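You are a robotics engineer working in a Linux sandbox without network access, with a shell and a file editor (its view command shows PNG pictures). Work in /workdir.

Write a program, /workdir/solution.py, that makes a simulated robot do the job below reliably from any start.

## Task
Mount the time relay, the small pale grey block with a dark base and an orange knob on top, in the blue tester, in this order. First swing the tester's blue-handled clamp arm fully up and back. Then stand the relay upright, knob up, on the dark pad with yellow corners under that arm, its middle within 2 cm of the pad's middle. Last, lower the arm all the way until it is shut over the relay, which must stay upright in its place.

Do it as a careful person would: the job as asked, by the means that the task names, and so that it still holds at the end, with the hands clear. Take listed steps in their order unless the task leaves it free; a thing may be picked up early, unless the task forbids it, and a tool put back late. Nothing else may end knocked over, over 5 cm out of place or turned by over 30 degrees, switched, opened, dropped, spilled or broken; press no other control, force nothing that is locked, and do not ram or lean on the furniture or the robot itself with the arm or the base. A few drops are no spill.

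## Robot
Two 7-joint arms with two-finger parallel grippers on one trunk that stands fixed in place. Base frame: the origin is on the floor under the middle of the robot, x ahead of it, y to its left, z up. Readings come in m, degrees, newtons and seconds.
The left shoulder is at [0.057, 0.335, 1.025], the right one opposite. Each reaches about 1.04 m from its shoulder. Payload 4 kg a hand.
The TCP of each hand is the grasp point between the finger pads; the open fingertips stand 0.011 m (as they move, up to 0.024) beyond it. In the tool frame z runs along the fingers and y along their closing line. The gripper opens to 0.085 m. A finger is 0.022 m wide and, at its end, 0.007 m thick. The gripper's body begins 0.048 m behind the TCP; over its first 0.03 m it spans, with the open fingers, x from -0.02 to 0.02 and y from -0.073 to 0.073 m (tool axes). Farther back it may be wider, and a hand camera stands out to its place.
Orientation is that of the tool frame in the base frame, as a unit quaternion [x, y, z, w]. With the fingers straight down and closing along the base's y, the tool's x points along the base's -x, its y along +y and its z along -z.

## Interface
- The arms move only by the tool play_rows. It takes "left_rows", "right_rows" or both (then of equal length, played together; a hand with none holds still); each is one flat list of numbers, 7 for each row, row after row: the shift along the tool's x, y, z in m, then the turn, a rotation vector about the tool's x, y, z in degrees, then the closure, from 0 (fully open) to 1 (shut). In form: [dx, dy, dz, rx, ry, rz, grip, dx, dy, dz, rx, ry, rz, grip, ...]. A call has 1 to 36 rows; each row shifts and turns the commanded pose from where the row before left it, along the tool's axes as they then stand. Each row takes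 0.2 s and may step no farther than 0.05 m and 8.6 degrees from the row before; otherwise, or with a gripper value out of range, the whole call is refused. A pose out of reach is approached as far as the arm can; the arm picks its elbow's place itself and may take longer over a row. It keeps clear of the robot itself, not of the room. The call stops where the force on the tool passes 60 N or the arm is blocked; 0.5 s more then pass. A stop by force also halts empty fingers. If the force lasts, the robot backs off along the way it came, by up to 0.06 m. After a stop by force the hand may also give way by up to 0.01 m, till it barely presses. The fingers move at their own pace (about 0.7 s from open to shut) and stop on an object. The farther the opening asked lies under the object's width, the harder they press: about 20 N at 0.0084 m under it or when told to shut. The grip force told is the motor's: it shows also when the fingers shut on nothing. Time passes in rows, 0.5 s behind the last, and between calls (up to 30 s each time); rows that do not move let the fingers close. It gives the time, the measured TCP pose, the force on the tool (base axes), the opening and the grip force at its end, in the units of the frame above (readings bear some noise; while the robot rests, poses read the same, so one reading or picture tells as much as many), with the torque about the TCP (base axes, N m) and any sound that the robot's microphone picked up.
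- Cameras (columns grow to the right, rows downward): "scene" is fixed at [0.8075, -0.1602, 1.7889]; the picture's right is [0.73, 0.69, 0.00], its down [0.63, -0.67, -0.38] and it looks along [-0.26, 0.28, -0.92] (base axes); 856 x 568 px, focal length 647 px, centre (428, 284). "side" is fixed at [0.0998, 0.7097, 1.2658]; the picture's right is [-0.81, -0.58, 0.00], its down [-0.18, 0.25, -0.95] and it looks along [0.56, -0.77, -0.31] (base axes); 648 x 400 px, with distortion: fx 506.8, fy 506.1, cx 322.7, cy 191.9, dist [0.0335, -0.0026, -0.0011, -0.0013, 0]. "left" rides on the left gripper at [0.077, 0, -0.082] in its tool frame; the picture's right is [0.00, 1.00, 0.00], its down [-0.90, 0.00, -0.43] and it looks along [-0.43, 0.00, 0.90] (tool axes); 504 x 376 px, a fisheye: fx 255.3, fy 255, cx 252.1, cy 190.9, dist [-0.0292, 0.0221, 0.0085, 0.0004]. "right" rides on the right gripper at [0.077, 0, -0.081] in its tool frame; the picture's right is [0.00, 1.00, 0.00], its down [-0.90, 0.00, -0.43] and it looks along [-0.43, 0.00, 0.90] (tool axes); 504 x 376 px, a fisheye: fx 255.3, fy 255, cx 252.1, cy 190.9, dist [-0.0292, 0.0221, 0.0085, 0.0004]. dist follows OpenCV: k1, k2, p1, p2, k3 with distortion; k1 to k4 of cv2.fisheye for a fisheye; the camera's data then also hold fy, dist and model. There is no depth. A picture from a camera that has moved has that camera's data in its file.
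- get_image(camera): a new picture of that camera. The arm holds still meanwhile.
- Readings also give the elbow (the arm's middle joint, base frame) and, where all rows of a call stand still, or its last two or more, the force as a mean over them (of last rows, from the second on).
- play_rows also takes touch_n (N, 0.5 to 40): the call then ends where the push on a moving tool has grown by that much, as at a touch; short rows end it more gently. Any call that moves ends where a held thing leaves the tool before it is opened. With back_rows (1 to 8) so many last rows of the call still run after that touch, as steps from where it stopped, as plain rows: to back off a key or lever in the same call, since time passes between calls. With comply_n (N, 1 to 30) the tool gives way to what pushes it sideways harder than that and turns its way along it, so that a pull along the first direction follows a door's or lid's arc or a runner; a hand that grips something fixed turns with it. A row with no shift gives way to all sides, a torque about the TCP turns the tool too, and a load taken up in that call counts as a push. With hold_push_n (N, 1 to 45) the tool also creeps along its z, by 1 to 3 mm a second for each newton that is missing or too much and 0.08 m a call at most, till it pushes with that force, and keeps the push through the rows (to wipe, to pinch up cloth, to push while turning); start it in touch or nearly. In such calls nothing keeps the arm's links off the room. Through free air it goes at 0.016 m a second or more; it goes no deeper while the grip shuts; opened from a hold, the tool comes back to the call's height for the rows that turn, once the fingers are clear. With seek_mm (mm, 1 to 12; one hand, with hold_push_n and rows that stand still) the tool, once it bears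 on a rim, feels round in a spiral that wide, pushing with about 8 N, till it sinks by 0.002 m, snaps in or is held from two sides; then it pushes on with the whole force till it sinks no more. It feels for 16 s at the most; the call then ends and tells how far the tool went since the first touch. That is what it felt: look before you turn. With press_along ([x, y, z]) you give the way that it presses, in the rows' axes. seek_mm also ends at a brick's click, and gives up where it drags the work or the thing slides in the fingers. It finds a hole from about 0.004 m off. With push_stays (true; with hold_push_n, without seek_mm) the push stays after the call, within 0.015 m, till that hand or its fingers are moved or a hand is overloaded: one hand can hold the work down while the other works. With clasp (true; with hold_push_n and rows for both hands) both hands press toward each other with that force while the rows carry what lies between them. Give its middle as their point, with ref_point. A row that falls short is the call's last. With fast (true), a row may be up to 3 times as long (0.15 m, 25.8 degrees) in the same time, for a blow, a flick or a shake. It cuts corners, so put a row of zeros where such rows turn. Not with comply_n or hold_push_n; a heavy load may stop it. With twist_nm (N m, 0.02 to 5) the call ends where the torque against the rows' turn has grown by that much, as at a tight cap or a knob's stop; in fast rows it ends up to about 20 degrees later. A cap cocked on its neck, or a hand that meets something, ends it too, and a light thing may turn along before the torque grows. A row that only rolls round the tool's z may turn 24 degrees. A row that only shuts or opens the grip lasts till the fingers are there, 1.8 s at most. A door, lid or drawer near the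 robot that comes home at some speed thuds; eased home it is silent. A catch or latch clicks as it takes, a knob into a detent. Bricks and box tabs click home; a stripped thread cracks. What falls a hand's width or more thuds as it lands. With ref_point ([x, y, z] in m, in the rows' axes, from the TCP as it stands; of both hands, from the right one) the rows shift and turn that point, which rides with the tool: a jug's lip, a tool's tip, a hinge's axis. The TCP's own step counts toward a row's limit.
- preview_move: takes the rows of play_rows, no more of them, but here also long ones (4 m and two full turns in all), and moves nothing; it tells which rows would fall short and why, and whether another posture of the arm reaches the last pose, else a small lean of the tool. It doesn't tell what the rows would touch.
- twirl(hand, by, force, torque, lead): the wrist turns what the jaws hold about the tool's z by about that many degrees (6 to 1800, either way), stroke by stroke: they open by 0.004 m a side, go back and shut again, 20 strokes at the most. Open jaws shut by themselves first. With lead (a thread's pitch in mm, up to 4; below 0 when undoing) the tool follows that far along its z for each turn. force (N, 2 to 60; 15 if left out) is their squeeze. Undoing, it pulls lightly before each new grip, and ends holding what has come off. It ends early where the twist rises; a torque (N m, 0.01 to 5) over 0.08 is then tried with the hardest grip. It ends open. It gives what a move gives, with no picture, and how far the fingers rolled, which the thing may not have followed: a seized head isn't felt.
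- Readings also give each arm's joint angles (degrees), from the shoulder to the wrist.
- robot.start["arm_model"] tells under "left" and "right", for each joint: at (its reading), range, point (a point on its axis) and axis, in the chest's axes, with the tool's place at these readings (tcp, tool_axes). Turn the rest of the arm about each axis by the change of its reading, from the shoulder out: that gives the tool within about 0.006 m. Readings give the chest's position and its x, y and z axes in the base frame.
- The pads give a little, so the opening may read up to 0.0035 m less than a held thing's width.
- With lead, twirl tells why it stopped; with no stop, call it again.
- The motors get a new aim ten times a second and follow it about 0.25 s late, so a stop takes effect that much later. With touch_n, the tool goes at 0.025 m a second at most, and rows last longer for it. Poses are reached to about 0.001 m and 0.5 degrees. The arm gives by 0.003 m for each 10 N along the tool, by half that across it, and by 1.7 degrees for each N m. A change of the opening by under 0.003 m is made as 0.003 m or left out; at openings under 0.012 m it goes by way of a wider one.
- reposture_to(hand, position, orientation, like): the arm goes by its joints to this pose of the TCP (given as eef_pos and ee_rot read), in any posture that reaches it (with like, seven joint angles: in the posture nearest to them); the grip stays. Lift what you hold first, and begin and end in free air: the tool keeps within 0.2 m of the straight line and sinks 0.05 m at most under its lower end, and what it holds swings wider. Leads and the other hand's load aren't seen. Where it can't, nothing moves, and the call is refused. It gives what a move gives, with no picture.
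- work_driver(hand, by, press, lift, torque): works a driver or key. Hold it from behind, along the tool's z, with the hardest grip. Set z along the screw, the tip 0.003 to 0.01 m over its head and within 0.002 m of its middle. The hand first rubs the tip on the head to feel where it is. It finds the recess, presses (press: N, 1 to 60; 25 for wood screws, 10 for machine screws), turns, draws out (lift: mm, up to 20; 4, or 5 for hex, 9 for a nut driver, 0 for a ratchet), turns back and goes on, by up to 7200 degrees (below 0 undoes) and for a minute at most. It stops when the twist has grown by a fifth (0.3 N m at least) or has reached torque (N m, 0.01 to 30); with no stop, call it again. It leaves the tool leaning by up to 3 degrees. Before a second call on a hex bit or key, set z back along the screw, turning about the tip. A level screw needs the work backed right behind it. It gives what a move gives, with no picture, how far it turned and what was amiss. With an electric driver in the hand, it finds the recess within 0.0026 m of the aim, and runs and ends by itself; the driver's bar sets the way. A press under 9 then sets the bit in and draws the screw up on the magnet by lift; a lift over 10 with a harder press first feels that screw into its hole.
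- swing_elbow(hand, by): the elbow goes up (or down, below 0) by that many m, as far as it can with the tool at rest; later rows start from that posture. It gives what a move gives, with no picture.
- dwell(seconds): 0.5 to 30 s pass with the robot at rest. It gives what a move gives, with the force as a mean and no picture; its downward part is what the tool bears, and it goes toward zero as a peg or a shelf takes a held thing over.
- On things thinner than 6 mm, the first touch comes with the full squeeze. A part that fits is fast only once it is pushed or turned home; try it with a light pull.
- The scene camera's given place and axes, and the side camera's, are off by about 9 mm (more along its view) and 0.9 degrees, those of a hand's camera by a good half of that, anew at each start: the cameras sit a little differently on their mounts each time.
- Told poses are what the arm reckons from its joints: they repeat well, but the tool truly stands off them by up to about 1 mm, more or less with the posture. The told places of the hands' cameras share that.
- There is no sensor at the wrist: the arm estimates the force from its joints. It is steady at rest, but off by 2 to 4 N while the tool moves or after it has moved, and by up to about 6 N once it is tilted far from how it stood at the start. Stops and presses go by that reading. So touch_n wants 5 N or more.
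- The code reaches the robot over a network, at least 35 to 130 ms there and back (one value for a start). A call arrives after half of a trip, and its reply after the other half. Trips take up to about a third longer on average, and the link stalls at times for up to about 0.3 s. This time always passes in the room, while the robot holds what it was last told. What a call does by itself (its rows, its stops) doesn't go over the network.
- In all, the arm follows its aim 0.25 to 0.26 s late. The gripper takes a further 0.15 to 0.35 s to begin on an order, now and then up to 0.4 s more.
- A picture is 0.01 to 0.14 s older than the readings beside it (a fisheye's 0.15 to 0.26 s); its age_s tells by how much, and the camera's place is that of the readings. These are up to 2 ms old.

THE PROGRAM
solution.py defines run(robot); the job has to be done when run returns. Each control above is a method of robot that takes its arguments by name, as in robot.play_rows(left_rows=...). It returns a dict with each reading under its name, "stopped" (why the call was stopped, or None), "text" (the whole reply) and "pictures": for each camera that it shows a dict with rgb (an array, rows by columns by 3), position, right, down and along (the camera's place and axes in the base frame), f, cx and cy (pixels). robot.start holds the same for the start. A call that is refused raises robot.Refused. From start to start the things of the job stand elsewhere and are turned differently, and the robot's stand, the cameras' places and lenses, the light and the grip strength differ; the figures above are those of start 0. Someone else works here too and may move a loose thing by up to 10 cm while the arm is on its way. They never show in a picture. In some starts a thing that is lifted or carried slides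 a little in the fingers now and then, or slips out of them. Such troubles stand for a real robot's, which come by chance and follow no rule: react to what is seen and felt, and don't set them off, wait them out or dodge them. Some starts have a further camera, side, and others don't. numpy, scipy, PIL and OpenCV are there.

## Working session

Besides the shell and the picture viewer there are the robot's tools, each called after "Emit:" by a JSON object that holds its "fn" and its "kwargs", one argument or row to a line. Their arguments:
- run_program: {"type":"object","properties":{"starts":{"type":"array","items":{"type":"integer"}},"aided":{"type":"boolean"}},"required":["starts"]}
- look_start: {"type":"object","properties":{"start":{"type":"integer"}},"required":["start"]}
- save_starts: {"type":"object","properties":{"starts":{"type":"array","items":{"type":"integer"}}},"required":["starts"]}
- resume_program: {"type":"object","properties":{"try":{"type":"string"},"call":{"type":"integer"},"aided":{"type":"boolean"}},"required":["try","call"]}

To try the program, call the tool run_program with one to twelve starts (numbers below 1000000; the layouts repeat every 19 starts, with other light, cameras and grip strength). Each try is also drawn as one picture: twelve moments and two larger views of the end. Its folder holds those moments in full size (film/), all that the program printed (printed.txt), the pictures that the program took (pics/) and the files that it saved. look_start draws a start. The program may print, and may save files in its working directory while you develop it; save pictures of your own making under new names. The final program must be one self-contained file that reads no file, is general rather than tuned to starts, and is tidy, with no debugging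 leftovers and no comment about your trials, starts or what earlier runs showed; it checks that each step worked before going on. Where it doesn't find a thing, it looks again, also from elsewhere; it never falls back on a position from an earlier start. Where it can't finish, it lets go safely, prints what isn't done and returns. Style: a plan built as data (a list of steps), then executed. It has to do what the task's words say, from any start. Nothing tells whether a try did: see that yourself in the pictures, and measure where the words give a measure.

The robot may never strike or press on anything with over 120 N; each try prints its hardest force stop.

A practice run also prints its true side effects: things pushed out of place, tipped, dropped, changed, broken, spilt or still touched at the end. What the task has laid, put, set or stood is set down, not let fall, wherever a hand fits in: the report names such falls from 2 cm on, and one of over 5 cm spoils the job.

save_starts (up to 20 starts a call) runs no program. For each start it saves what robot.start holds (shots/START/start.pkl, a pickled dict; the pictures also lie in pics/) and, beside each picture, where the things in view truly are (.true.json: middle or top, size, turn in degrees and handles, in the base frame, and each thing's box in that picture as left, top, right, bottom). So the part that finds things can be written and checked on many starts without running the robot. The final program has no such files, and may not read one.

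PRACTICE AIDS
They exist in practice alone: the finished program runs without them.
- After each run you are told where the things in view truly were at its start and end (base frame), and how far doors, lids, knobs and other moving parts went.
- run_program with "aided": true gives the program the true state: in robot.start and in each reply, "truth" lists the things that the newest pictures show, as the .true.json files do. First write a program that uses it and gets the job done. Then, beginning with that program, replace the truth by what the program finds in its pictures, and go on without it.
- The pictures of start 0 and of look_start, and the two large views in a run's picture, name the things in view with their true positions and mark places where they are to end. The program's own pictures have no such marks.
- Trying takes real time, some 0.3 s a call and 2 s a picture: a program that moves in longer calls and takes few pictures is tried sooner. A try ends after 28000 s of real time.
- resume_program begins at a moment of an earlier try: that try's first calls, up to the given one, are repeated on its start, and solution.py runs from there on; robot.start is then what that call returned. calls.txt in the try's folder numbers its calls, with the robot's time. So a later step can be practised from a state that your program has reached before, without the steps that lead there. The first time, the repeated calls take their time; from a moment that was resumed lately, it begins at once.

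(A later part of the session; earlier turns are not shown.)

Emit:
{"fn": "run_program", "kwargs": {
  "starts": [19010,19011,19012,19013,19014,19015,19016,19017,19018,19019,19020,19022]
}}

```text
start 19010: the program ran to its end; ended at 159 s after 112 calls; force stops 0; side effects: none; picture: runs/018_start19010/film.png
truly, at the start (base frame, m): timer tester clamp middle [0.838, 0.003, 0.876], turned to -0.0 degrees (shut 0.0, open 80.0); grey time relay middle [0.585, 0.049, 0.82], turned -95.0 degrees; timer tester pad top [0.8, -0.01, 0.802], turned -90.0 degrees; grey time relay delay dial middle [0.57, 0.051, 0.861], turned to 0.0 degrees (shut 0.0, open 150.0); yellow cam switch knob middle [0.578, -0.23, 0.856], turned to 0.0 degrees (shut 0.0, open 150.0); red voltage regulator knob middle [0.58, 0.37, 0.889], turned to 0.0 degrees (shut 0.0, open 270.0)
truly, at the end (base frame, m): timer tester clamp middle [0.838, 0.003, 0.877], turned to 0.0 degrees (shut 0.0, open 80.0); grey time relay middle [0.802, -0.011, 0.832], turned -90.0 degrees; timer tester pad top [0.8, -0.01, 0.802], turned -90.0 degrees; grey time relay delay dial middle [0.787, -0.011, 0.873], turned to 0.0 degrees (shut 0.0, open 150.0); yellow cam switch knob middle [0.578, -0.23, 0.856], turned to 0.0 degrees (shut 0.0, open 150.0); yellow cam switch middle [0.596, -0.229, 0.817], turned -86.0 degrees; regulator tester clamp middle [0.869, 0.315, 0.995], turned to 80.0 degrees (shut 0.0, open 80.0); black cam switch knob middle [0.578, -0.368, 0.856], turned to 0.0 degrees (shut 0.0, open 150.0); red voltage regulator knob middle [0.58, 0.37, 0.889], turned to 0.0 degrees (shut 0.0, open 270.0); black cam switch middle [0.596, -0.369, 0.817], turned -93.0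 degrees
truly, parts that move: timer tester clamp turns from 0 (shut) to 80 (open) degrees: -0 at the start, -0 to 80 on the way, 0 at the end; grey time relay delay dial turns from 0 (shut) to 150 (open) degrees: 0 at the start, 0 to 0 on the way, 0 at the end; yellow cam switch knob turns from 0 (shut) to 150 (open) degrees: 0 at the start, 0 to 0 on the way, 0 at the end; red voltage regulator knob turns from 0 (shut) to 270 (open) degrees: 0 at the start, 0 to 0 on the way, 0 at the end; black cam switch knob turns from 0 (shut) to 150 (open) degrees: 0 at the start, 0 to 0 on the way, 0 at the end; regulator tester clamp turns from 0 (shut) to 80 (open) degrees: 80 at the start, 80 to 80 on the way, 80 at the end; timer tester start button slides from 0 (shut) to 3 (open) mm: -0 at the start, -0 to -0 on the way, -0 at the end; timer tester power switch turns from 0 (shut) to 50 (open) degrees: -0 at the start, -0 to -0 on the way, -0 at the end
Could not carry the relay to the pad: stopped in row 5 (left hand): the held thing left the tool; the commanded pose is now the measured one
Could not carry the relay to the pad: stopped in row 5 (left hand): the held thing left the tool; the commanded pose is now the measured one
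The relay stands on the pad and the clamp is shut.

start 19011: the program ran to its end; ended at 109 s after 78 calls; force stops 0; side effects: none; picture: runs/018_start19011/film.png
truly, at the start (base frame, m): timer tester clamp middle [0.838, 0.003, 0.876], turned to -0.0 degrees (shut 0.0, open 80.0); grey time relay middle [0.605, -0.067, 0.82], turned -95.0 degrees; timer tester pad top [0.8, -0.01, 0.802], turned -90.0 degrees; grey time relay delay dial middle [0.59, -0.065, 0.861], turned to 0.0 degrees (shut 0.0, open 150.0); red voltage regulator knob middle [0.58, 0.37, 0.889], turned to 0.0 degrees (shut 0.0, open 270.0); yellow cam switch knob middle [0.609, -0.331, 0.856], turned to 0.0 degrees (shut 0.0, open 150.0); red voltage regulator middle [0.592, 0.371, 0.834], turned -86.0 degrees; yellow cam switch middle [0.627, -0.33, 0.817], turned -86.0 degrees; black cam switch knob middle [0.609, -0.469, 0.856], turned to 0.0 degrees (shut 0.0, open 150.0)
truly, at the end (base frame, m): timer tester clamp middle [0.838, 0.003, 0.877], turned to 0.0 degrees (shut 0.0, open 80.0); grey time relay middle [0.801, -0.012, 0.832], turned -90.0 degrees; timer tester pad top [0.8, -0.01, 0.802], turned -90.0 degrees; grey time relay delay dial middle [0.786, -0.012, 0.873], turned to 0.0 degrees (shut 0.0, open 150.0); regulator tester clamp middle [0.869, 0.315, 0.995], turned to 80.0 degrees (shut 0.0, open 80.0); yellow cam switch knob middle [0.609, -0.331, 0.856], turned to 0.0 degrees (shut 0.0, open 150.0); black cam switch knob middle [0.609, -0.469, 0.856], turned to 0.0 degrees (shut 0.0, open 150.0); yellow cam switch middle [0.627, -0.33, 0.817], turned -86.0 degrees; red voltage regulator knob middle [0.58, 0.37, 0.889], turned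 to 0.0 degrees (shut 0.0, open 270.0); black cam switch middle [0.627, -0.47, 0.817], turned -93.0 degrees
truly, parts that move: timer tester clamp turns from 0 (shut) to 80 (open) degrees: -0 at the start, -0 to 80 on the way, 0 at the end; grey time relay delay dial turns from 0 (shut) to 150 (open) degrees: 0 at the start, 0 to 0 on the way, 0 at the end; red voltage regulator knob turns from 0 (shut) to 270 (open) degrees: 0 at the start, 0 to 0 on the way, 0 at the end; yellow cam switch knob turns from 0 (shut) to 150 (open) degrees: 0 at the start, 0 to 0 on the way, 0 at the end; black cam switch knob turns from 0 (shut) to 150 (open) degrees: 0 at the start, 0 to 0 on the way, 0 at the end; regulator tester clamp turns from 0 (shut) to 80 (open) degrees: 80 at the start, 80 to 80 on the way, 80 at the end; timer tester start button slides from 0 (shut) to 3 (open) mm: -0 at the start, -0 to -0 on the way, -0 at the end; timer tester power switch turns from 0 (shut) to 50 (open) degrees: -0 at the start, -0 to -0 on the way, -0 at the end
The relay stands on the pad and the clamp is shut.

start 19012: the program ran to its end; ended at 182 s after 162 calls; force stops 0; side effects: none; picture: runs/018_start19012/film.png
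truly, at the start (base frame, m): timer tester clamp middle [0.888, 0.003, 0.876], turned to -0.0 degrees (shut 0.0, open 80.0); grey time relay middle [0.717, 0.126, 0.82], turned -95.0 degrees; timer tester pad top [0.85, -0.01, 0.802], turned -90.0 degrees; red voltage regulator knob middle [0.63, 0.37, 0.889], turned to 0.0 degrees (shut 0.0, open 270.0); red voltage regulator middle [0.642, 0.371, 0.834], turned -86.0 degrees; grey time relay delay dial middle [0.702, 0.128, 0.861], turned to 0.0 degrees (shut 0.0, open 150.0)
truly, at the end (base frame, m): timer tester clamp middle [0.888, -0.065, 0.951], turned to 80.0 degrees (shut 0.0, open 80.0); grey time relay middle [0.764, -0.011, 0.83], turned -94.0 degrees; timer tester pad top [0.85, -0.01, 0.802], turned -90.0 degrees; grey time relay delay dial middle [0.74, -0.009, 0.866], turned to 0.0 degrees (shut 0.0, open 150.0); yellow cam switch knob middle [0.628, -0.267, 0.856], turned to 0.0 degrees (shut 0.0, open 150.0); yellow cam switch middle [0.646, -0.266, 0.817], turned -86.0 degrees; red voltage regulator knob middle [0.63, 0.37, 0.889], turned to 0.0 degrees (shut 0.0, open 270.0); red voltage regulator middle [0.642, 0.371, 0.834], turned -86.0 degrees; regulator tester clamp middle [0.919, 0.315, 0.995], turned to 80.0 degrees (shut 0.0, open 80.0); black cam switch knob middle [0.628, -0.405, 0.856], turned to 0.0 degrees (shut 0.0, open 150.0); black cam switch middle [0.646, -0.406, 0.817], turned -93.0 degrees
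truly, parts that move: timer tester clamp turns from 0 (shut) to 80 (open) degrees: -0 at the start, -0 to 80 on the way, 80 at the end; red voltage regulator knob turns from 0 (shut) to 270 (open) degrees: 0 at the start, 0 to 0 on the way, 0 at the end; grey time relay delay dial turns from 0 (shut) to 150 (open) degrees: 0 at the start, 0 to 0 on the way, 0 at the end; black cam switch knob turns from 0 (shut) to 150 (open) degrees: 0 at the start, 0 to 0 on the way, 0 at the end; regulator tester clamp turns from 0 (shut) to 80 (open) degrees: 80 at the start, 80 to 80 on the way, 80 at the end; yellow cam switch knob turns from 0 (shut) to 150 (open) degrees: 0 at the start, 0 to 0 on the way, 0 at the end; timer tester start button slides from 0 (shut) to 3 (open) mm: -0 at the start, -0 to -0 on the way, -0 at the end; timer tester power switch turns from 0 (shut) to 50 (open) degrees: -0 at the start, -0 to -0 on the way, -0 at the end
Could not carry the relay to the pad: stopped in row 8 (left hand): the held thing left the tool; the commanded pose is now the measured one
Could not carry the relay to the pad: the relay slipped out of the fingers
Could not grip the relay: the relay is no longer where it was
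Could not grip the relay: the relay is no longer where it was
Could not grip the relay: the relay is no longer where it was
Could not grip the relay: the relay is no longer where it was
Could not grip the relay: the relay is no longer where it was
Could not grip the relay: the relay is no longer where it was
Could not grip the relay: the relay is no longer where it was
Could not grip the relay: the relay is no longer where it was
Could not grip the relay: the relay is no longer where it was
Could not grip the relay: the relay is no longer where it was
Not done: grip the relay; carry the relay to the pad; stand the relay on the pad; check the relay's place; shut the clamp; check the clamped relay; take the hand away

start 19013: the program ran to its end; ended at 120 s after 82 calls; force stops 0; side effects: none; picture: runs/018_start19013/film.png
truly, at the start (base frame, m): timer tester clamp middle [0.888, -0.047, 0.876], turned to -0.0 degrees (shut 0.0, open 80.0); grey time relay middle [0.597, -0.103, 0.82], turned -95.0 degrees; timer tester pad top [0.85, -0.06, 0.802], turned -90.0 degrees; grey time relay delay dial middle [0.582, -0.101, 0.861], turned to 0.0 degrees (shut 0.0, open 150.0); yellow cam switch knob middle [0.628, -0.309, 0.856], turned to 0.0 degrees (shut 0.0, open 150.0); red voltage regulator knob middle [0.63, 0.32, 0.889], turned to 0.0 degrees (shut 0.0, open 270.0); yellow cam switch middle [0.646, -0.308, 0.817], turned -86.0 degrees; red voltage regulator middle [0.642, 0.321, 0.834], turned -86.0 degrees; black cam switch knob middle [0.628, -0.447, 0.856], turned to 0.0 degrees (shut 0.0, open 150.0)
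truly, at the end (base frame, m): timer tester clamp middle [0.888, -0.047, 0.877], turned to 0.0 degrees (shut 0.0, open 80.0); grey time relay middle [0.85, -0.06, 0.832], turned -90.0 degrees; timer tester pad top [0.85, -0.06, 0.802], turned -90.0 degrees; grey time relay delay dial middle [0.835, -0.06, 0.873], turned to 0.0 degrees (shut 0.0, open 150.0); yellow cam switch knob middle [0.628, -0.309, 0.856], turned to 0.0 degrees (shut 0.0, open 150.0); yellow cam switch middle [0.646, -0.308, 0.817], turned -86.0 degrees; regulator tester clamp middle [0.919, 0.265, 0.995], turned to 80.0 degrees (shut 0.0, open 80.0); red voltage regulator knob middle [0.63, 0.32, 0.889], turned to 0.0 degrees (shut 0.0, open 270.0); grey resistance box ones dial middle [0.626, 0.52, 0.856], turned to 0.0 degrees (shut 0.0, open 270.0); grey resistance box tens dial middle [0.629, 0.573, 0.856], turned to 210.0 degrees (shut 0.0, open 270.0); grey resistance box hundreds dial middle [0.632, 0.627, 0.856], turned to 120.0 degrees (shut 0.0, open 270.0)
truly, parts that move: timer tester clamp turns from 0 (shut) to 80 (open) degrees: -0 at the start, -0 to 80 on the way, 0 at the end; grey time relay delay dial turns from 0 (shut) to 150 (open) degrees: 0 at the start, 0 to 0 on the way, 0 at the end; yellow cam switch knob turns from 0 (shut) to 150 (open) degrees: 0 at the start, 0 to 0 on the way, 0 at the end; red voltage regulator knob turns from 0 (shut) to 270 (open) degrees: 0 at the start, 0 to 0 on the way, 0 at the end; black cam switch knob turns from 0 (shut) to 150 (open) degrees: 0 at the start, 0 to 0 on the way, 0 at the end; grey resistance box ones dial turns from 0 (shut) to 270 (open) degrees: 0 at the start, 0 to 0 on the way, 0 at the end; grey resistance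 box tens dial turns from 0 (shut) to 270 (open) degrees: 210 at the start, 210 to 210 on the way, 210 at the end; grey resistance box hundreds dial turns from 0 (shut) to 270 (open) degrees: 120 at the start, 120 to 120 on the way, 120 at the end
The relay stands on the pad and the clamp is shut.

start 19014: the program ran to its end; ended at 116 s after 78 calls; force stops 0; side effects: none; picture: runs/018_start19014/film.png
truly, at the start (base frame, m): timer tester clamp middle [0.888, 0.053, 0.876], turned to -0.0 degrees (shut 0.0, open 80.0); grey time relay middle [0.635, 0.28, 0.82], turned -95.0 degrees; timer tester pad top [0.85, 0.04, 0.802], turned -90.0 degrees; yellow cam switch knob middle [0.628, -0.25, 0.856], turned to 0.0 degrees (shut 0.0, open 150.0); yellow cam switch middle [0.646, -0.249, 0.817], turned -86.0 degrees; black cam switch knob middle [0.628, -0.388, 0.856], turned to 0.0 degrees (shut 0.0, open 150.0); black cam switch middle [0.646, -0.389, 0.817], turned -93.0 degrees
truly, at the end (base frame, m): timer tester clamp middle [0.888, 0.053, 0.877], turned to 0.0 degrees (shut 0.0, open 80.0); grey time relay middle [0.85, 0.041, 0.832], turned -90.0 degrees; timer tester pad top [0.85, 0.04, 0.802], turned -90.0 degrees; grey time relay delay dial middle [0.835, 0.041, 0.873], turned to 0.0 degrees (shut 0.0, open 150.0); yellow cam switch knob middle [0.628, -0.25, 0.856], turned to 0.0 degrees (shut 0.0, open 150.0); regulator tester clamp middle [0.919, 0.365, 0.995], turned to 80.0 degrees (shut 0.0, open 80.0); yellow cam switch middle [0.646, -0.249, 0.817], turned -86.0 degrees; black cam switch knob middle [0.628, -0.388, 0.856], turned to 0.0 degrees (shut 0.0, open 150.0); red voltage regulator knob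 middle [0.63, 0.42, 0.889], turned to 0.0 degrees (shut 0.0, open 270.0)
truly, parts that move: timer tester clamp turns from 0 (shut) to 80 (open) degrees: -0 at the start, -0 to 80 on the way, 0 at the end; yellow cam switch knob turns from 0 (shut) to 150 (open) degrees: 0 at the start, 0 to 0 on the way, 0 at the end; black cam switch knob turns from 0 (shut) to 150 (open) degrees: 0 at the start, 0 to 0 on the way, 0 at the end; grey time relay delay dial turns from 0 (shut) to 150 (open) degrees: 0 at the start, 0 to 0 on the way, 0 at the end; regulator tester clamp turns from 0 (shut) to 80 (open) degrees: 80 at the start, 80 to 80 on the way, 80 at the end; red voltage regulator knob turns from 0 (shut) to 270 (open) degrees: 0 at the start, 0 to 0 on the way, 0 at the end; timer tester start button slides from 0 (shut) to 3 (open) mm: -0 at the start, -0 to -0 on the way, -0 at the end; timer tester power switch turns from 0 (shut) to 50 (open) degrees: -0 at the start, -0 to -0 on the way, -0 at the end
The relay stands on the pad and the clamp is shut.

start 19015: the program ran to its end; ended at 122 s after 82 calls; force stops 0; side effects: none; picture: runs/018_start19015/film.png
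truly, at the start (base frame, m): timer tester clamp middle [0.838, 0.003, 0.876], turned to -0.0 degrees (shut 0.0, open 80.0); grey time relay middle [0.595, -0.001, 0.82], turned -95.0 degrees; timer tester pad top [0.8, -0.01, 0.802], turned -90.0 degrees; grey time relay delay dial middle [0.58, 0.001, 0.861], turned to 0.0 degrees (shut 0.0, open 150.0); yellow cam switch knob middle [0.578, -0.302, 0.856], turned to 0.0 degrees (shut 0.0, open 150.0); red voltage regulator knob middle [0.58, 0.37, 0.889], turned to 0.0 degrees (shut 0.0, open 270.0)
truly, at the end (base frame, m): timer tester clamp middle [0.838, 0.003, 0.877], turned to 0.0 degrees (shut 0.0, open 80.0); grey time relay middle [0.8, -0.011, 0.832], turned -90.0 degrees; timer tester pad top [0.8, -0.01, 0.802], turned -90.0 degrees; grey time relay delay dial middle [0.785, -0.011, 0.873], turned to 0.0 degrees (shut 0.0, open 150.0); yellow cam switch knob middle [0.578, -0.302, 0.856], turned to 0.0 degrees (shut 0.0, open 150.0); black cam switch knob middle [0.578, -0.44, 0.856], turned to 0.0 degrees (shut 0.0, open 150.0); regulator tester clamp middle [0.869, 0.315, 0.995], turned to 80.0 degrees (shut 0.0, open 80.0); yellow cam switch middle [0.596, -0.301, 0.817], turned -86.0 degrees; black cam switch middle [0.596, -0.441, 0.817], turned -93.0 degrees; red voltage regulator knob middle [0.58, 0.37, 0.889], turned to 0.0 degrees (shut 0.0, open 270.0)
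truly, parts that move: timer tester clamp turns from 0 (shut) to 80 (open) degrees: -0 at the start, -0 to 80 on the way, 0 at the end; grey time relay delay dial turns from 0 (shut) to 150 (open) degrees: 0 at the start, 0 to 0 on the way, 0 at the end; yellow cam switch knob turns from 0 (shut) to 150 (open) degrees: 0 at the start, 0 to 0 on the way, 0 at the end; red voltage regulator knob turns from 0 (shut) to 270 (open) degrees: 0 at the start, 0 to 0 on the way, 0 at the end; black cam switch knob turns from 0 (shut) to 150 (open) degrees: 0 at the start, 0 to 0 on the way, 0 at the end; regulator tester clamp turns from 0 (shut) to 80 (open) degrees: 80 at the start, 80 to 80 on the way, 80 at the end; timer tester start button slides from 0 (shut) to 3 (open) mm: -0 at the start, -0 to -0 on the way, -0 at the end; timer tester power switch turns from 0 (shut) to 50 (open) degrees: -0 at the start, -0 to -0 on the way, -0 at the end
The relay stands on the pad and the clamp is shut.

start 19016: the program ran to its end; ended at 115 s after 78 calls; force stops 0; side effects: none; picture: runs/018_start19016/film.png
truly, at the start (base frame, m): timer tester clamp middle [0.838, -0.047, 0.876], turned to -0.0 degrees (shut 0.0, open 80.0); grey time relay middle [0.529, 0.062, 0.82], turned -95.0 degrees; timer tester pad top [0.8, -0.06, 0.802], turned -90.0 degrees; grey time relay delay dial middle [0.514, 0.064, 0.861], turned to 0.0 degrees (shut 0.0, open 150.0); red voltage regulator knob middle [0.58, 0.32, 0.889], turned to 0.0 degrees (shut 0.0, open 270.0); red voltage regulator middle [0.592, 0.321, 0.834], turned -86.0 degrees; yellow cam switch knob middle [0.548, -0.381, 0.856], turned to 0.0 degrees (shut 0.0, open 150.0)
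truly, at the end (base frame, m): timer tester clamp middle [0.838, -0.047, 0.877], turned to 0.0 degrees (shut 0.0, open 80.0); grey time relay middle [0.802, -0.06, 0.832], turned -90.0 degrees; timer tester pad top [0.8, -0.06, 0.802], turned -90.0 degrees; grey time relay delay dial middle [0.787, -0.06, 0.873], turned to 0.0 degrees (shut 0.0, open 150.0); red voltage regulator knob middle [0.58, 0.32, 0.889], turned to 0.0 degrees (shut 0.0, open 270.0); regulator tester clamp middle [0.869, 0.265, 0.995], turned to 80.0 degrees (shut 0.0, open 80.0); grey resistance box ones dial middle [0.576, 0.52, 0.856], turned to 0.0 degrees (shut 0.0, open 270.0); grey resistance box tens dial middle [0.579, 0.573, 0.856], turned to 210.0 degrees (shut 0.0, open 270.0); yellow cam switch knob middle [0.548, -0.381, 0.856], turned to 0.0 degrees (shut 0.0, open 150.0); grey resistance box hundreds dial middle [0.582, 0.627, 0.856], turned to 120.0 degrees (shut 0.0, open 270.0); yellow cam switch middle [0.566, -0.38, 0.817], turned -86.0 degrees; red voltage regulator middle [0.592, 0.321, 0.834], turned -86.0 degrees; grey resistance box thousands dial middle [0.584, 0.681, 0.856], turned to 0.0 degrees (shut 0.0, open 270.0); grey resistance box middle [0.59, 0.6, 0.822], turned -93.0 degrees
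truly, parts that move: timer tester clamp turns from 0 (shut) to 80 (open) degrees: -0 at the start, -0 to 80 on the way, 0 at the end; grey time relay delay dial turns from 0 (shut) to 150 (open) degrees: 0 at the start, 0 to 0 on the way, 0 at the end; red voltage regulator knob turns from 0 (shut) to 270 (open) degrees: 0 at the start, 0 to 0 on the way, 0 at the end; yellow cam switch knob turns from 0 (shut) to 150 (open) degrees: 0 at the start, 0 to 0 on the way, 0 at the end; grey resistance box ones dial turns from 0 (shut) to 270 (open) degrees: 0 at the start, 0 to 0 on the way, 0 at the end; grey resistance box tens dial turns from 0 (shut) to 270 (open) degrees: 210 at the start, 210 to 210 on the way, 210 at the end; grey resistance box hundreds dial turns from 0 (shut) to 270 (open) degrees: 120 at the start, 120 to 120 on the way, 120 at the end; grey resistance box thousands dial turns from 0 (shut) to 270 (open) degrees: 0 at the start, 0 to 0 on the way, 0 at the end
The relay stands on the pad and the clamp is shut.

start 19017: the program ran to its end; ended at 124 s after 79 calls; force stops 0; side effects: none; picture: runs/018_start19017/film.png
truly, at the start (base frame, m): timer tester clamp middle [0.938, 0.003, 0.876], turned to -0.0 degrees (shut 0.0, open 80.0); grey time relay middle [0.659, 0.266, 0.82], turned -95.0 degrees; timer tester pad top [0.9, -0.01, 0.802], turned -90.0 degrees; yellow cam switch knob middle [0.73, -0.331, 0.856], turned to 0.0 degrees (shut 0.0, open 150.0); grey time relay delay dial middle [0.644, 0.268, 0.861], turned to 0.0 degrees (shut 0.0, open 150.0)
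truly, at the end (base frame, m): timer tester clamp middle [0.938, 0.003, 0.877], turned to 0.0 degrees (shut 0.0, open 80.0); grey time relay middle [0.9, -0.008, 0.832], turned -90.0 degrees; timer tester pad top [0.9, -0.01, 0.802], turned -90.0 degrees; grey time relay delay dial middle [0.885, -0.008, 0.873], turned to 0.0 degrees (shut 0.0, open 150.0); regulator tester clamp middle [0.969, 0.315, 0.995], turned to 80.0 degrees (shut 0.0, open 80.0); yellow cam switch knob middle [0.73, -0.331, 0.856], turned to 0.0 degrees (shut 0.0, open 150.0); yellow cam switch middle [0.748, -0.33, 0.817], turned -86.0 degrees; red voltage regulator knob middle [0.68, 0.37, 0.889], turned to 0.0 degrees (shut 0.0, open 270.0)
truly, parts that move: timer tester clamp turns from 0 (shut) to 80 (open) degrees: -0 at the start, -0 to 80 on the way, 0 at the end; yellow cam switch knob turns from 0 (shut) to 150 (open) degrees: 0 at the start, 0 to 0 on the way, 0 at the end; grey time relay delay dial turns from 0 (shut) to 150 (open) degrees: 0 at the start, 0 to 0 on the way, 0 at the end; regulator tester clamp turns from 0 (shut) to 80 (open) degrees: 80 at the start, 80 to 80 on the way, 80 at the end; red voltage regulator knob turns from 0 (shut) to 270 (open) degrees: 0 at the start, 0 to 0 on the way, 0 at the end; timer tester start button slides from 0 (shut) to 3 (open) mm: -0 at the start, -0 to -0 on the way, -0 at the end; timer tester power switch turns from 0 (shut) to 50 (open) degrees: -0 at the start, -0 to -0 on the way, -0 at the end; regulator tester power switch turns from 0 (shut) to 50 (open) degrees: -0 at the start, -0 to -0 on the way, -0 at the end
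The relay stands on the pad and the clamp is shut.

start 19018: the program ran to its end; ended at 115 s after 78 calls; force stops 0; side effects: none; picture: runs/018_start19018/film.png
truly, at the start (base frame, m): timer tester clamp middle [0.888, 0.004, 0.876], turned to -0.0 degrees (shut 0.0, open 80.0); grey time relay middle [0.684, -0.098, 0.82], turned -95.0 degrees; timer tester pad top [0.85, -0.01, 0.802], turned -90.0 degrees; yellow cam switch knob middle [0.628, -0.289, 0.856], turned to 0.0 degrees (shut 0.0, open 150.0); grey time relay delay dial middle [0.669, -0.096, 0.861], turned to 0.0 degrees (shut 0.0, open 150.0); yellow cam switch middle [0.646, -0.288, 0.817], turned -86.0 degrees; black cam switch knob middle [0.628, -0.427, 0.856], turned to 0.0 degrees (shut 0.0, open 150.0)
truly, at the end (base frame, m): timer tester clamp middle [0.888, 0.004, 0.877], turned to 0.1 degrees (shut 0.0, open 80.0); grey time relay middle [0.851, -0.011, 0.832], turned -91.0 degrees; timer tester pad top [0.85, -0.01, 0.802], turned -90.0 degrees; grey time relay delay dial middle [0.836, -0.011, 0.873], turned to 0.0 degrees (shut 0.0, open 150.0); yellow cam switch knob middle [0.628, -0.289, 0.856], turned to 0.0 degrees (shut 0.0, open 150.0); regulator tester clamp middle [0.919, 0.316, 0.995], turned to 80.0 degrees (shut 0.0, open 80.0); yellow cam switch middle [0.646, -0.288, 0.817], turned -86.0 degrees; black cam switch knob middle [0.628, -0.427, 0.856], turned to 0.0 degrees (shut 0.0, open 150.0); red voltage regulator knob middle [0.63, 0.37, 0.889], turned to 0.0 degrees (shut 0.0, open 270.0)
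truly, parts that move: timer tester clamp turns from 0 (shut) to 80 (open) degrees: -0 at the start, -0 to 80 on the way, 0.1 at the end; yellow cam switch knob turns from 0 (shut) to 150 (open) degrees: 0 at the start, 0 to 0 on the way, 0 at the end; grey time relay delay dial turns from 0 (shut) to 150 (open) degrees: 0 at the start, 0 to 0 on the way, 0 at the end; black cam switch knob turns from 0 (shut) to 150 (open) degrees: 0 at the start, 0 to 0 on the way, 0 at the end; regulator tester clamp turns from 0 (shut) to 80 (open) degrees: 80 at the start, 80 to 80 on the way, 80 at the end; red voltage regulator knob turns from 0 (shut) to 270 (open) degrees: 0 at the start, 0 to 0 on the way, 0 at the end; timer tester start button slides from 0 (shut) to 3 (open) mm: -0 at the start, -0 to -0 on the way, -0 at the end; timer tester power switch turns from 0 (shut) to 50 (open) degrees: -0 at the start, -0 to -0 on the way, -0 at the end
The relay stands on the pad and the clamp is shut.

start 19019: the program ran to its end; ended at 119 s after 79 calls; force stops 0; side effects: none; picture: runs/018_start19019/film.png
truly, at the start (base frame, m): timer tester clamp middle [0.888, 0.053, 0.876], turned to -0.0 degrees (shut 0.0, open 80.0); grey time relay middle [0.574, 0.259, 0.82], turned -95.0 degrees; timer tester pad top [0.85, 0.04, 0.802], turned -90.0 degrees; yellow cam switch knob middle [0.628, -0.117, 0.856], turned to 0.0 degrees (shut 0.0, open 150.0); grey time relay delay dial middle [0.559, 0.261, 0.861], turned to 0.0 degrees (shut 0.0, open 150.0); black cam switch knob middle [0.628, -0.255, 0.856], turned to 0.0 degrees (shut 0.0, open 150.0); yellow cam switch middle [0.646, -0.116, 0.817], turned -86.0 degrees
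truly, at the end (base frame, m): timer tester clamp middle [0.888, 0.053, 0.877], turned to 0.0 degrees (shut 0.0, open 80.0); grey time relay middle [0.852, 0.039, 0.832], turned -90.0 degrees; timer tester pad top [0.85, 0.04, 0.802], turned -90.0 degrees; grey time relay delay dial middle [0.837, 0.039, 0.873], turned to 0.0 degrees (shut 0.0, open 150.0); yellow cam switch knob middle [0.628, -0.117, 0.856], turned to 0.0 degrees (shut 0.0, open 150.0); yellow cam switch middle [0.646, -0.116, 0.817], turned -86.0 degrees; black cam switch knob middle [0.628, -0.255, 0.856], turned to 0.0 degrees (shut 0.0, open 150.0); regulator tester clamp middle [0.919, 0.365, 0.995], turned to 80.0 degrees (shut 0.0, open 80.0); black cam switch middle [0.646, -0.256, 0.817], turned -93.0 degrees; red voltage regulator knob middle [0.63, 0.42, 0.889], turned to 0.0 degrees (shut 0.0, open 270.0)
truly, parts that move: timer tester clamp turns from 0 (shut) to 80 (open) degrees: -0 at the start, -0 to 80 on the way, 0 at the end; yellow cam switch knob turns from 0 (shut) to 150 (open) degrees: 0 at the start, 0 to 0 on the way, 0 at the end; grey time relay delay dial turns from 0 (shut) to 150 (open) degrees: 0 at the start, 0 to 0 on the way, 0 at the end; black cam switch knob turns from 0 (shut) to 150 (open) degrees: 0 at the start, 0 to 0 on the way, 0 at the end; regulator tester clamp turns from 0 (shut) to 80 (open) degrees: 80 at the start, 80 to 80 on the way, 80 at the end; red voltage regulator knob turns from 0 (shut) to 270 (open) degrees: 0 at the start, 0 to 0 on the way, 0 at the end; timer tester start button slides from 0 (shut) to 3 (open) mm: -0 at the start, -0 to -0 on the way, -0 at the end; timer tester power switch turns from 0 (shut) to 50 (open) degrees: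 -0 at the start, -0 to -0 on the way, -0 at the end
The relay stands on the pad and the clamp is shut.

start 19020: the program ran to its end; ended at 124 s after 77 calls; force stops 0; side effects: none; picture: runs/018_start19020/film.png
truly, at the start (base frame, m): timer tester clamp middle [0.938, -0.047, 0.876], turned to -0.0 degrees (shut 0.0, open 80.0); grey time relay middle [0.784, 0.157, 0.82], turned -95.0 degrees; timer tester pad top [0.9, -0.06, 0.802], turned -90.0 degrees; yellow cam switch knob middle [0.629, -0.381, 0.856], turned to 0.0 degrees (shut 0.0, open 150.0); yellow cam switch middle [0.647, -0.38, 0.817], turned -86.0 degrees
truly, at the end (base frame, m): timer tester clamp middle [0.938, -0.047, 0.877], turned to 0.0 degrees (shut 0.0, open 80.0); grey time relay middle [0.899, -0.059, 0.832], turned -90.0 degrees; timer tester pad top [0.9, -0.06, 0.802], turned -90.0 degrees; grey time relay delay dial middle [0.884, -0.059, 0.873], turned to 0.0 degrees (shut 0.0, open 150.0); regulator tester clamp middle [0.969, 0.265, 0.995], turned to 80.0 degrees (shut 0.0, open 80.0); yellow cam switch knob middle [0.629, -0.381, 0.856], turned to 0.0 degrees (shut 0.0, open 150.0); yellow cam switch middle [0.647, -0.38, 0.817], turned -86.0 degrees; red voltage regulator knob middle [0.68, 0.32, 0.889], turned to 0.0 degrees (shut 0.0, open 270.0); grey resistance box ones dial middle [0.676, 0.519, 0.856], turned to 0.0 degrees (shut 0.0, open 270.0)
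truly, parts that move: timer tester clamp turns from 0 (shut) to 80 (open) degrees: -0 at the start, -0 to 80 on the way, 0 at the end; yellow cam switch knob turns from 0 (shut) to 150 (open) degrees: 0 at the start, 0 to 0 on the way, 0 at the end; red voltage regulator knob turns from 0 (shut) to 270 (open) degrees: 0 at the start, 0 to 0 on the way, 0 at the end; grey resistance box ones dial turns from 0 (shut) to 270 (open) degrees: 0 at the start, 0 to 0 on the way, 0 at the end; grey time relay delay dial turns from 0 (shut) to 150 (open) degrees: 0 at the start, 0 to 0 on the way, 0 at the end; regulator tester clamp turns from 0 (shut) to 80 (open) degrees: 80 at the start, 80 to 80 on the way, 80 at the end; timer tester start button slides from 0 (shut) to 3 (open) mm: -0 at the start, -0 to -0 on the way, -0 at the end; timer tester power switch turns from 0 (shut) to 50 (open) degrees: -0 at the start, -0 to -0 on the way, -0 at the end
The relay stands on the pad and the clamp is shut.

start 19022: the program ran to its end; ended at 110 s after 78 calls; force stops 0; side effects: none; picture: runs/018_start19022/film.png
truly, at the start (base frame, m): timer tester clamp middle [0.938, 0.053, 0.876], turned to -0.0 degrees (shut 0.0, open 80.0); grey time relay middle [0.716, -0.044, 0.82], turned -95.0 degrees; timer tester pad top [0.9, 0.04, 0.802], turned -90.0 degrees; grey time relay delay dial middle [0.701, -0.042, 0.861], turned to 0.0 degrees (shut 0.0, open 150.0); yellow cam switch knob middle [0.729, -0.281, 0.856], turned to 0.0 degrees (shut 0.0, open 150.0)
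truly, at the end (base frame, m): timer tester clamp middle [0.938, 0.053, 0.877], turned to 0.0 degrees (shut 0.0, open 80.0); grey time relay middle [0.899, 0.041, 0.832], turned -90.0 degrees; timer tester pad top [0.9, 0.04, 0.802], turned -90.0 degrees; grey time relay delay dial middle [0.884, 0.041, 0.873], turned to 0.0 degrees (shut 0.0, open 150.0); regulator tester clamp middle [0.969, 0.365, 0.995], turned to 80.0 degrees (shut 0.0, open 80.0); yellow cam switch knob middle [0.729, -0.281, 0.856], turned to 0.0 degrees (shut 0.0, open 150.0); yellow cam switch middle [0.747, -0.28, 0.817], turned -86.0 degrees; red voltage regulator knob middle [0.68, 0.42, 0.889], turned to 0.0 degrees (shut 0.0, open 270.0)
truly, parts that move: timer tester clamp turns from 0 (shut) to 80 (open) degrees: -0 at the start, -0 to 80 on the way, 0 at the end; grey time relay delay dial turns from 0 (shut) to 150 (open) degrees: 0 at the start, 0 to 0 on the way, 0 at the end; yellow cam switch knob turns from 0 (shut) to 150 (open) degrees: 0 at the start, 0 to 0 on the way, 0 at the end; regulator tester clamp turns from 0 (shut) to 80 (open) degrees: 80 at the start, 80 to 80 on the way, 80 at the end; red voltage regulator knob turns from 0 (shut) to 270 (open) degrees: 0 at the start, 0 to 0 on the way, 0 at the end; timer tester start button slides from 0 (shut) to 3 (open) mm: -0 at the start, -0 to -0 on the way, -0 at the end; timer tester power switch turns from 0 (shut) to 50 (open) degrees: -0 at the start, -0 to -0 on the way, -0 at the end; regulator tester power switch turns from 0 (shut) to 50 (open) degrees: -0 at the start, -0 to -0 on the way, -0 at the end
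The relay stands on the pad and the clamp is shut.
```

```bash
cd /workdir && python3 - <<'E'
import cv2,glob,numpy as np
fs=sorted(glob.glob('runs/018_start19012/pics/*_left.png'))
print([f[-12:-9] for f in fs])
fs=[f for f in fs if 55<=int(f[-12:-9])][:20]
t=[]
for f in fs:
    m=cv2.imread(f)[90:376,92:412].copy(); cv2.putText(m,f[-12:-9],(5,20),0,.6,(0,255,255),2); t.append(m)
while len(t)%5:t.append(0*m)
cv2.imwrite('/tmp/v.png',np.vstack([np.hstack(t[k:k+5]) for k in range(0,len(t),5)]))
E
cat runs/018_start19012/pics/005_left.json; sed -n 40,95p runs/018_start19012/calls.txt | tr '\n' ';'; cat dev/t_rel.py
```

```text
['000', '006', '009', '013', '017', '020', '029', '042', '044', '048', '052', '055', '060', '066', '070', '073', '077', '082', '086', '090', '094', '097', '100', '104', '107', '111', '114', '118', '121', '124', '128', '131', '134', '138', '141', '144', '148', '151', '154', '158', '161', '164', '168', '171', '174', '177', '181', '184', '187']
40 63.0 s play_rows;41 64.0 s dwell;42 64.1 s get_image;43 67.7 s play_rows;44 68.8 s dwell;45 68.8 s get_image;46 70.1 s play_rows;47 71.7 s play_rows;48 72.8 s dwell;49 72.9 s get_image;50 75.1 s play_rows;51 76.7 s play_rows;52 78.2 s play_rows;53 79.3 s dwell;54 79.4 s get_image;55 80.8 s play_rows;56 81.9 s dwell;57 82.0 s get_image;58 83.3 s play_rows;59 84.4 s dwell;60 84.5 s get_image;61 88.0 s play_rows;62 89.1 s dwell;63 89.2 s get_image;64 90.7 s play_rows;65 92.0 s play_rows;66 93.1 s dwell;67 93.2 s get_image;68 97.2 s play_rows;69 98.2 s dwell;70 98.3 s get_image;71 98.8 s play_rows;72 100.4 s play_rows;73 101.4 s dwell;74 101.5 s get_image;75 103.2 s play_rows;76 104.3 s dwell;77 104.3 s get_image;78 105.8 s play_rows;79 106.9 s dwell;80 106.9 s get_image;81 108.6 s play_rows;82 109.7 s dwell;83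 109.8 s get_image;84 111.4 s play_rows;85 112.5 s dwell;86 112.6 s get_image;87 114.0 s play_rows;88 115.1 s dwell;89 115.2 s get_image;90 117.0 s play_rows;91 118.1 s dwell;92 118.2 s get_image;93 119.9 s play_rows;94 121.0 s dwell;95 121.0 s get_image;import sys,pickle,re,numpy as np,glob,collections
from multiprocessing import Pool
sys.path.insert(0,'/workdir/dev'); sys.dont_write_bytecode=True
from p1_vision import *
np.set_printoptions(suppress=True,linewidth=150)
def mount_of(run):
    l=[x for x in open(run+'/log.txt') if '> adjust' in x][-1]
    return np.array(eval(re.findall(r'\[[^\]]*\]',l)[1]))
def one(run):
    out=[];rng=np.random.default_rng(1)
    S=pickle.load(open(run+'/shots.pkl','rb')); m=mount_of(run)
    for i,s in enumerate(S):
        cam,p=list(s['pictures'].items())[0]
        if 'relay' not in s['tag'] or cam in('scene','side') or 'grey time relay' not in s['truth']: continue
        t=s['truth']['grey time relay']; c=np.array(t['centre']); v=View(p,m); tag=s['tag']
        R=about(Z,t['yaw']+90)
        for rep in range(2):
            if tag in('carry_relay','set_relay_down'): r=spot_relay(v,c[2]-0.03+rng.uniform(-.005,.012),R*about(Y,rng.uniform(-15,15)),Y,20)
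            elif tag.startswith('find'):
                r=spot_relay(v,0.795+rng.uniform(-.004,.004)); tag='find_top' if np.linalg.norm((c-v.origin)[:2])<0.05 else 'find_far'
            else: r=spot_relay(v,c[2]-0.03+rng.uniform(-.004,.004),R*about(Z,rng.uniform(-30,30)),Z,40)
            out.append((run[5:],i,tag,None if r is None else np.array([*(r(RELAY_MIDDLE)-c)*1e3,r.yaw-t['yaw']-90,r.tilt-t['tilt'],*r.score])))
    return out
res=sum(Pool(4).map(one,sys.argv[1:]),[])
G=collections.defaultdict(list)
for run,i,tag,e in res:
    if e is None:
        if tag!='find_far': print(run,i,tag,None)
        continue
    G[tag].append(e)
    if tag!='find_far' and (np.abs(e[:2]).max()>4.5 or abs(e[2])>11 or abs(e[3])>2.5 or abs(e[4])>2.5): print(run,i,tag,e.round(2))
for tag,e in G.items(): print(tag,len(e),'\n  min',np.min(e,0).round(2),'\n  max',np.max(e,0).round(2))cat: runs/018_start19012/pics/005_left.json: No such file or directory
```

View /tmp/v.png

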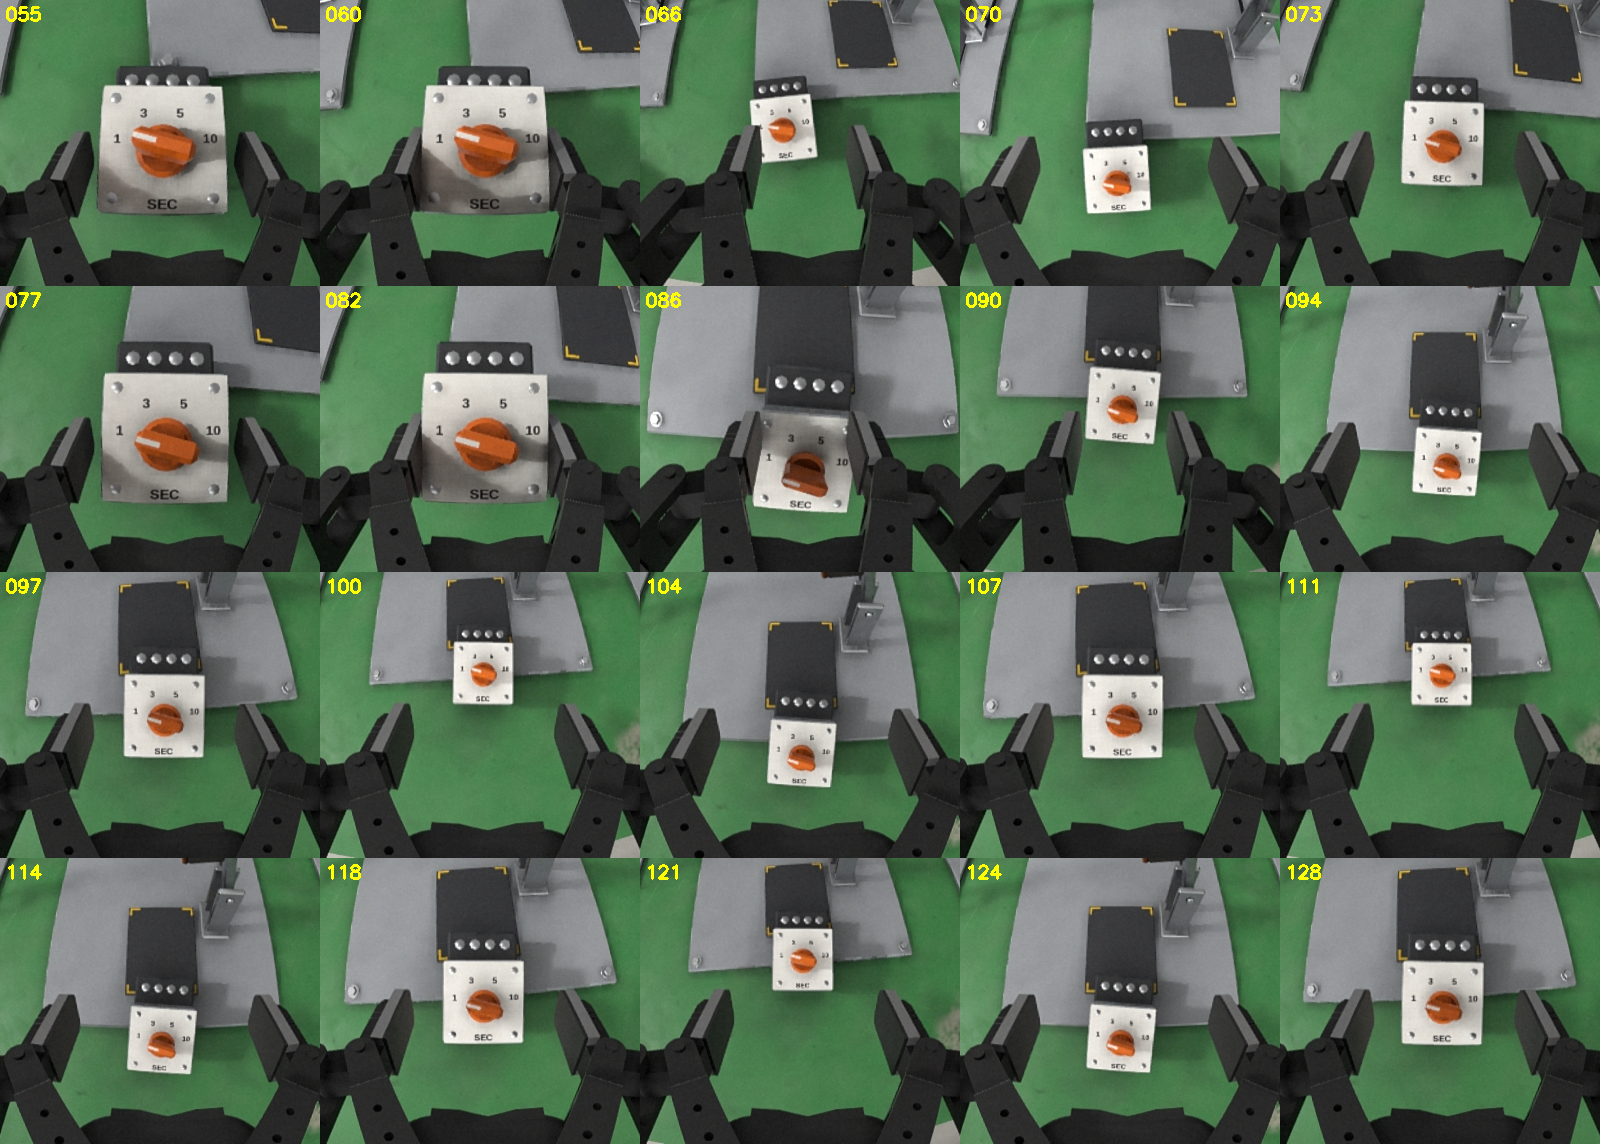

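View /workdir/runs/018_start19012/film.png

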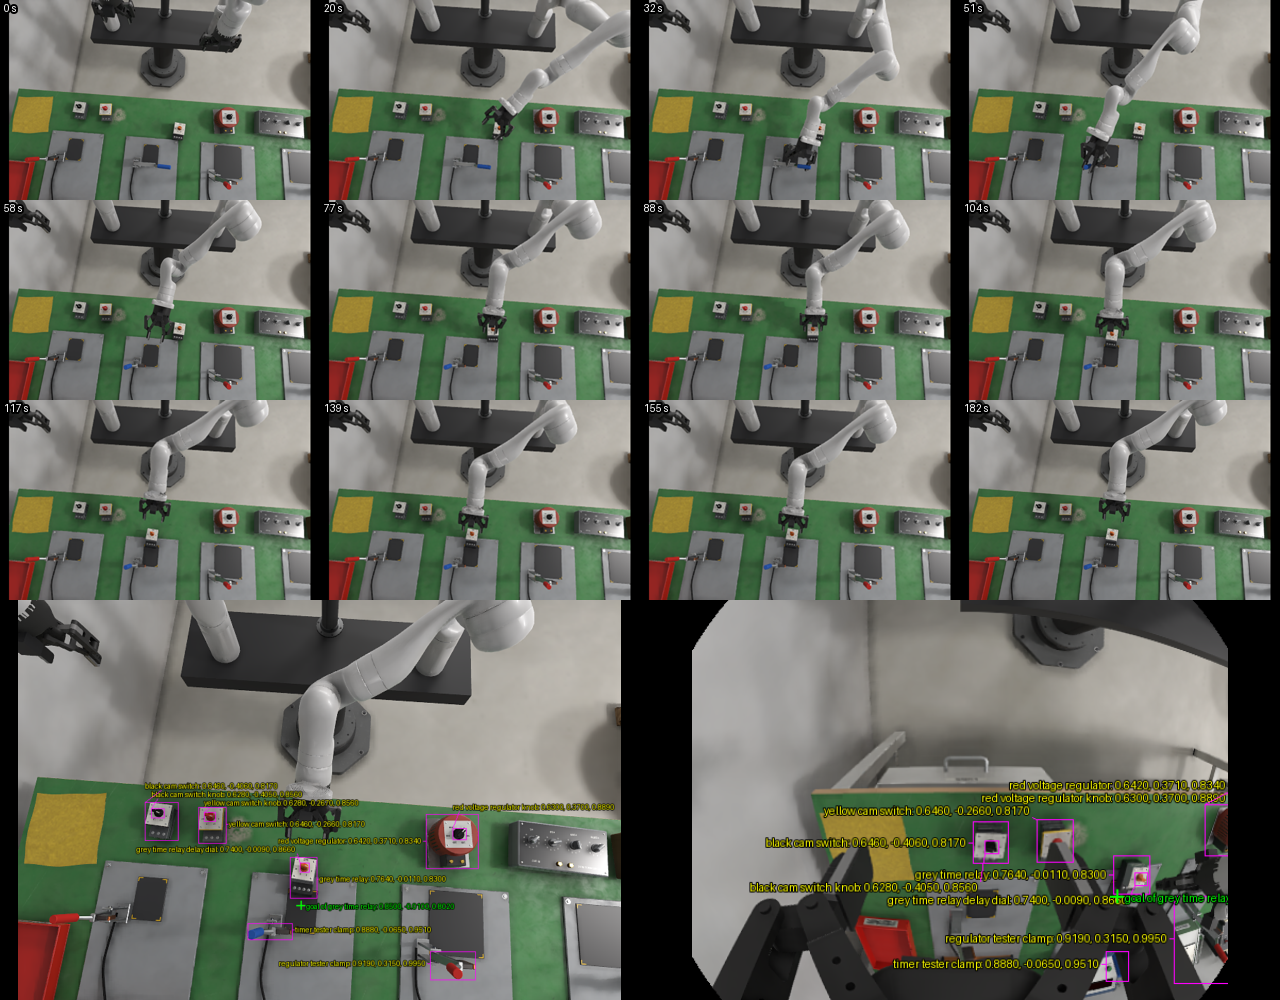

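```bash
cd /workdir && cat runs/018_start19012/pics/006_left.json; echo; grep -n 'DEV' dev/p1_vision.py dev/p2_motion.py; cat dev/t_false.py; cat > dev/load.py <<'E'
import json,cv2,numpy as np
def load(path):
    p=json.load(open(path[:-4]+'.json'))
    p={k:(np.array(v) if isinstance(v,list) else v) for k,v in p.items()}
    p['rgb']=cv2.imread(path)[...,::-1]
    return p
E
python3 - <<'E'
import pickle
S=pickle.load(open('/workdir/runs/016_start102/shots.pkl','rb'))
print(S[13]['truth']['grey time relay']);print(S[13]['truth']['grey time relay delay dial']); print(S[3]['truth'].keys())
E
```

```text
{"position": [0.7008, 0.0195, 1.1937], "right": [-0.1792, -0.9838, 0.0023], "down": [-0.8546, 0.1545, -0.4957], "along": [0.4874, -0.0908, -0.8685], "f": 255.3, "cx": 252.1, "cy": 190.9, "fy": 255.0, "dist": [-0.0292, 0.0221, 0.0085, 0.0004], "model": "fisheye", "age_s": 0.232}
dev/p1_vision.py:37:RELAY_MIDDLE = np.array([0.0, 0.0, 0.030])  #DEV
dev/p1_vision.py:224:            best.score = best_score  #DEV
dev/p1_vision.py:333:                    best.score = (round(float(scores[k, t]), 2), round(float(fit), 2))  #DEV
import sys,pickle,re,json,numpy as np,glob,collections,cv2
from multiprocessing import Pool
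sys.path.insert(0,'/workdir/dev'); sys.dont_write_bytecode=True
import p1_vision as V; from p1_vision import *
b0=V.blobs
def pics(src):
    if src.startswith('shots'):
        d=pickle.load(open(src+'/start.pkl','rb'));T={}
        for f in glob.glob(src+'/pics/*.true.json'): T.update({t['name']:t for t in json.load(open(f))['things']})
        for cam,p in d['pictures'].items(): yield cam,cam,p,T['grey time relay']['centre']
    else:
        c=None
        for i,s in enumerate(pickle.load(open(src+'/shots.pkl','rb'))):
            c=s['truth'].get('grey time relay',{}).get('centre',c); cam,p=list(s['pictures'].items())[0]
            if c and s['tag'] in('find_relay','measure_tester'): yield i,cam,p,c
def one(src):
    out=[]
    for i,cam,p,c in pics(src):
        v=View(p); k=np.array(c)+[-0.015,0,0.041]
        for b in b0(v.orange,20):
            V.blobs=lambda *a:[b]
            r=spot_relay(v,0.795); ray=v.ray(b[0])
            true=np.linalg.norm(np.cross(k-v.origin,ray))<(0.05 if cam in('scene','side') else 0.03)
            if r:
                x,y=np.int32(b[0]); crop=cv2.resize(cv2.getRectSubPix(p['rgb'][...,::-1].copy(),(90,90),(float(x),float(y))),(180,180))
                out.append((true,cam if cam in('scene','side') else 'hand',r.score,src,i,crop))
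    return out
res=sum(Pool(4).map(one,glob.glob('shots/*')+glob.glob('runs/01*')),[])
for cam in('scene','side','hand'):
    t=np.array([r[2] for r in res if r[0] and r[1]==cam]); print(cam,len(t),'coarse pct',np.percentile(t[:,0],[0,5,25,50]).round(2),'fine',np.percentile(t[:,1],[0,5,25,50]).round(2))
F=sorted([r for r in res if not r[0]],key=lambda r:-r[2][0]); print(len(F))
T=[]
for r in F[:16]:
    m=r[5]; cv2.putText(m,f"{r[1]} {r[2]}",(2,14),0,.5,(0,255,255),1); T.append(m)
while len(T)%8: T.append(0*m)
cv2.imwrite('/tmp/v.png',np.vstack([np.hstack(T[k:k+8]) for k in range(0,len(T),8)]))
{'name': 'grey time relay', 'centre': [0.619, 0.098, 0.82], 'size': [0.056, 0.084, 0.06], 'yaw': -95.0, 'tilt': 0, 'foot_top_z': [0.79, 0.85]}
{'name': 'grey time relay delay dial', 'centre': [0.604, 0.1, 0.861], 'handles': [[0.604, 0.1, 0.866]], 'moves': 'turns', 'axis': [0.0, 0.0, -1.0], 'pivot': [0.604, 0.1, 0.85], 'now': 0.0, 'shut_open': [0.0, 150.0]}
dict_keys(['timer tester clamp', 'grey time relay', 'timer tester pad', 'grey time relay delay dial', 'yellow cam switch knob', 'yellow cam switch', 'regulator tester clamp', 'red voltage regulator knob', 'red voltage regulator', 'black cam switch knob', 'timer tester start button', 'black cam switch'])
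```

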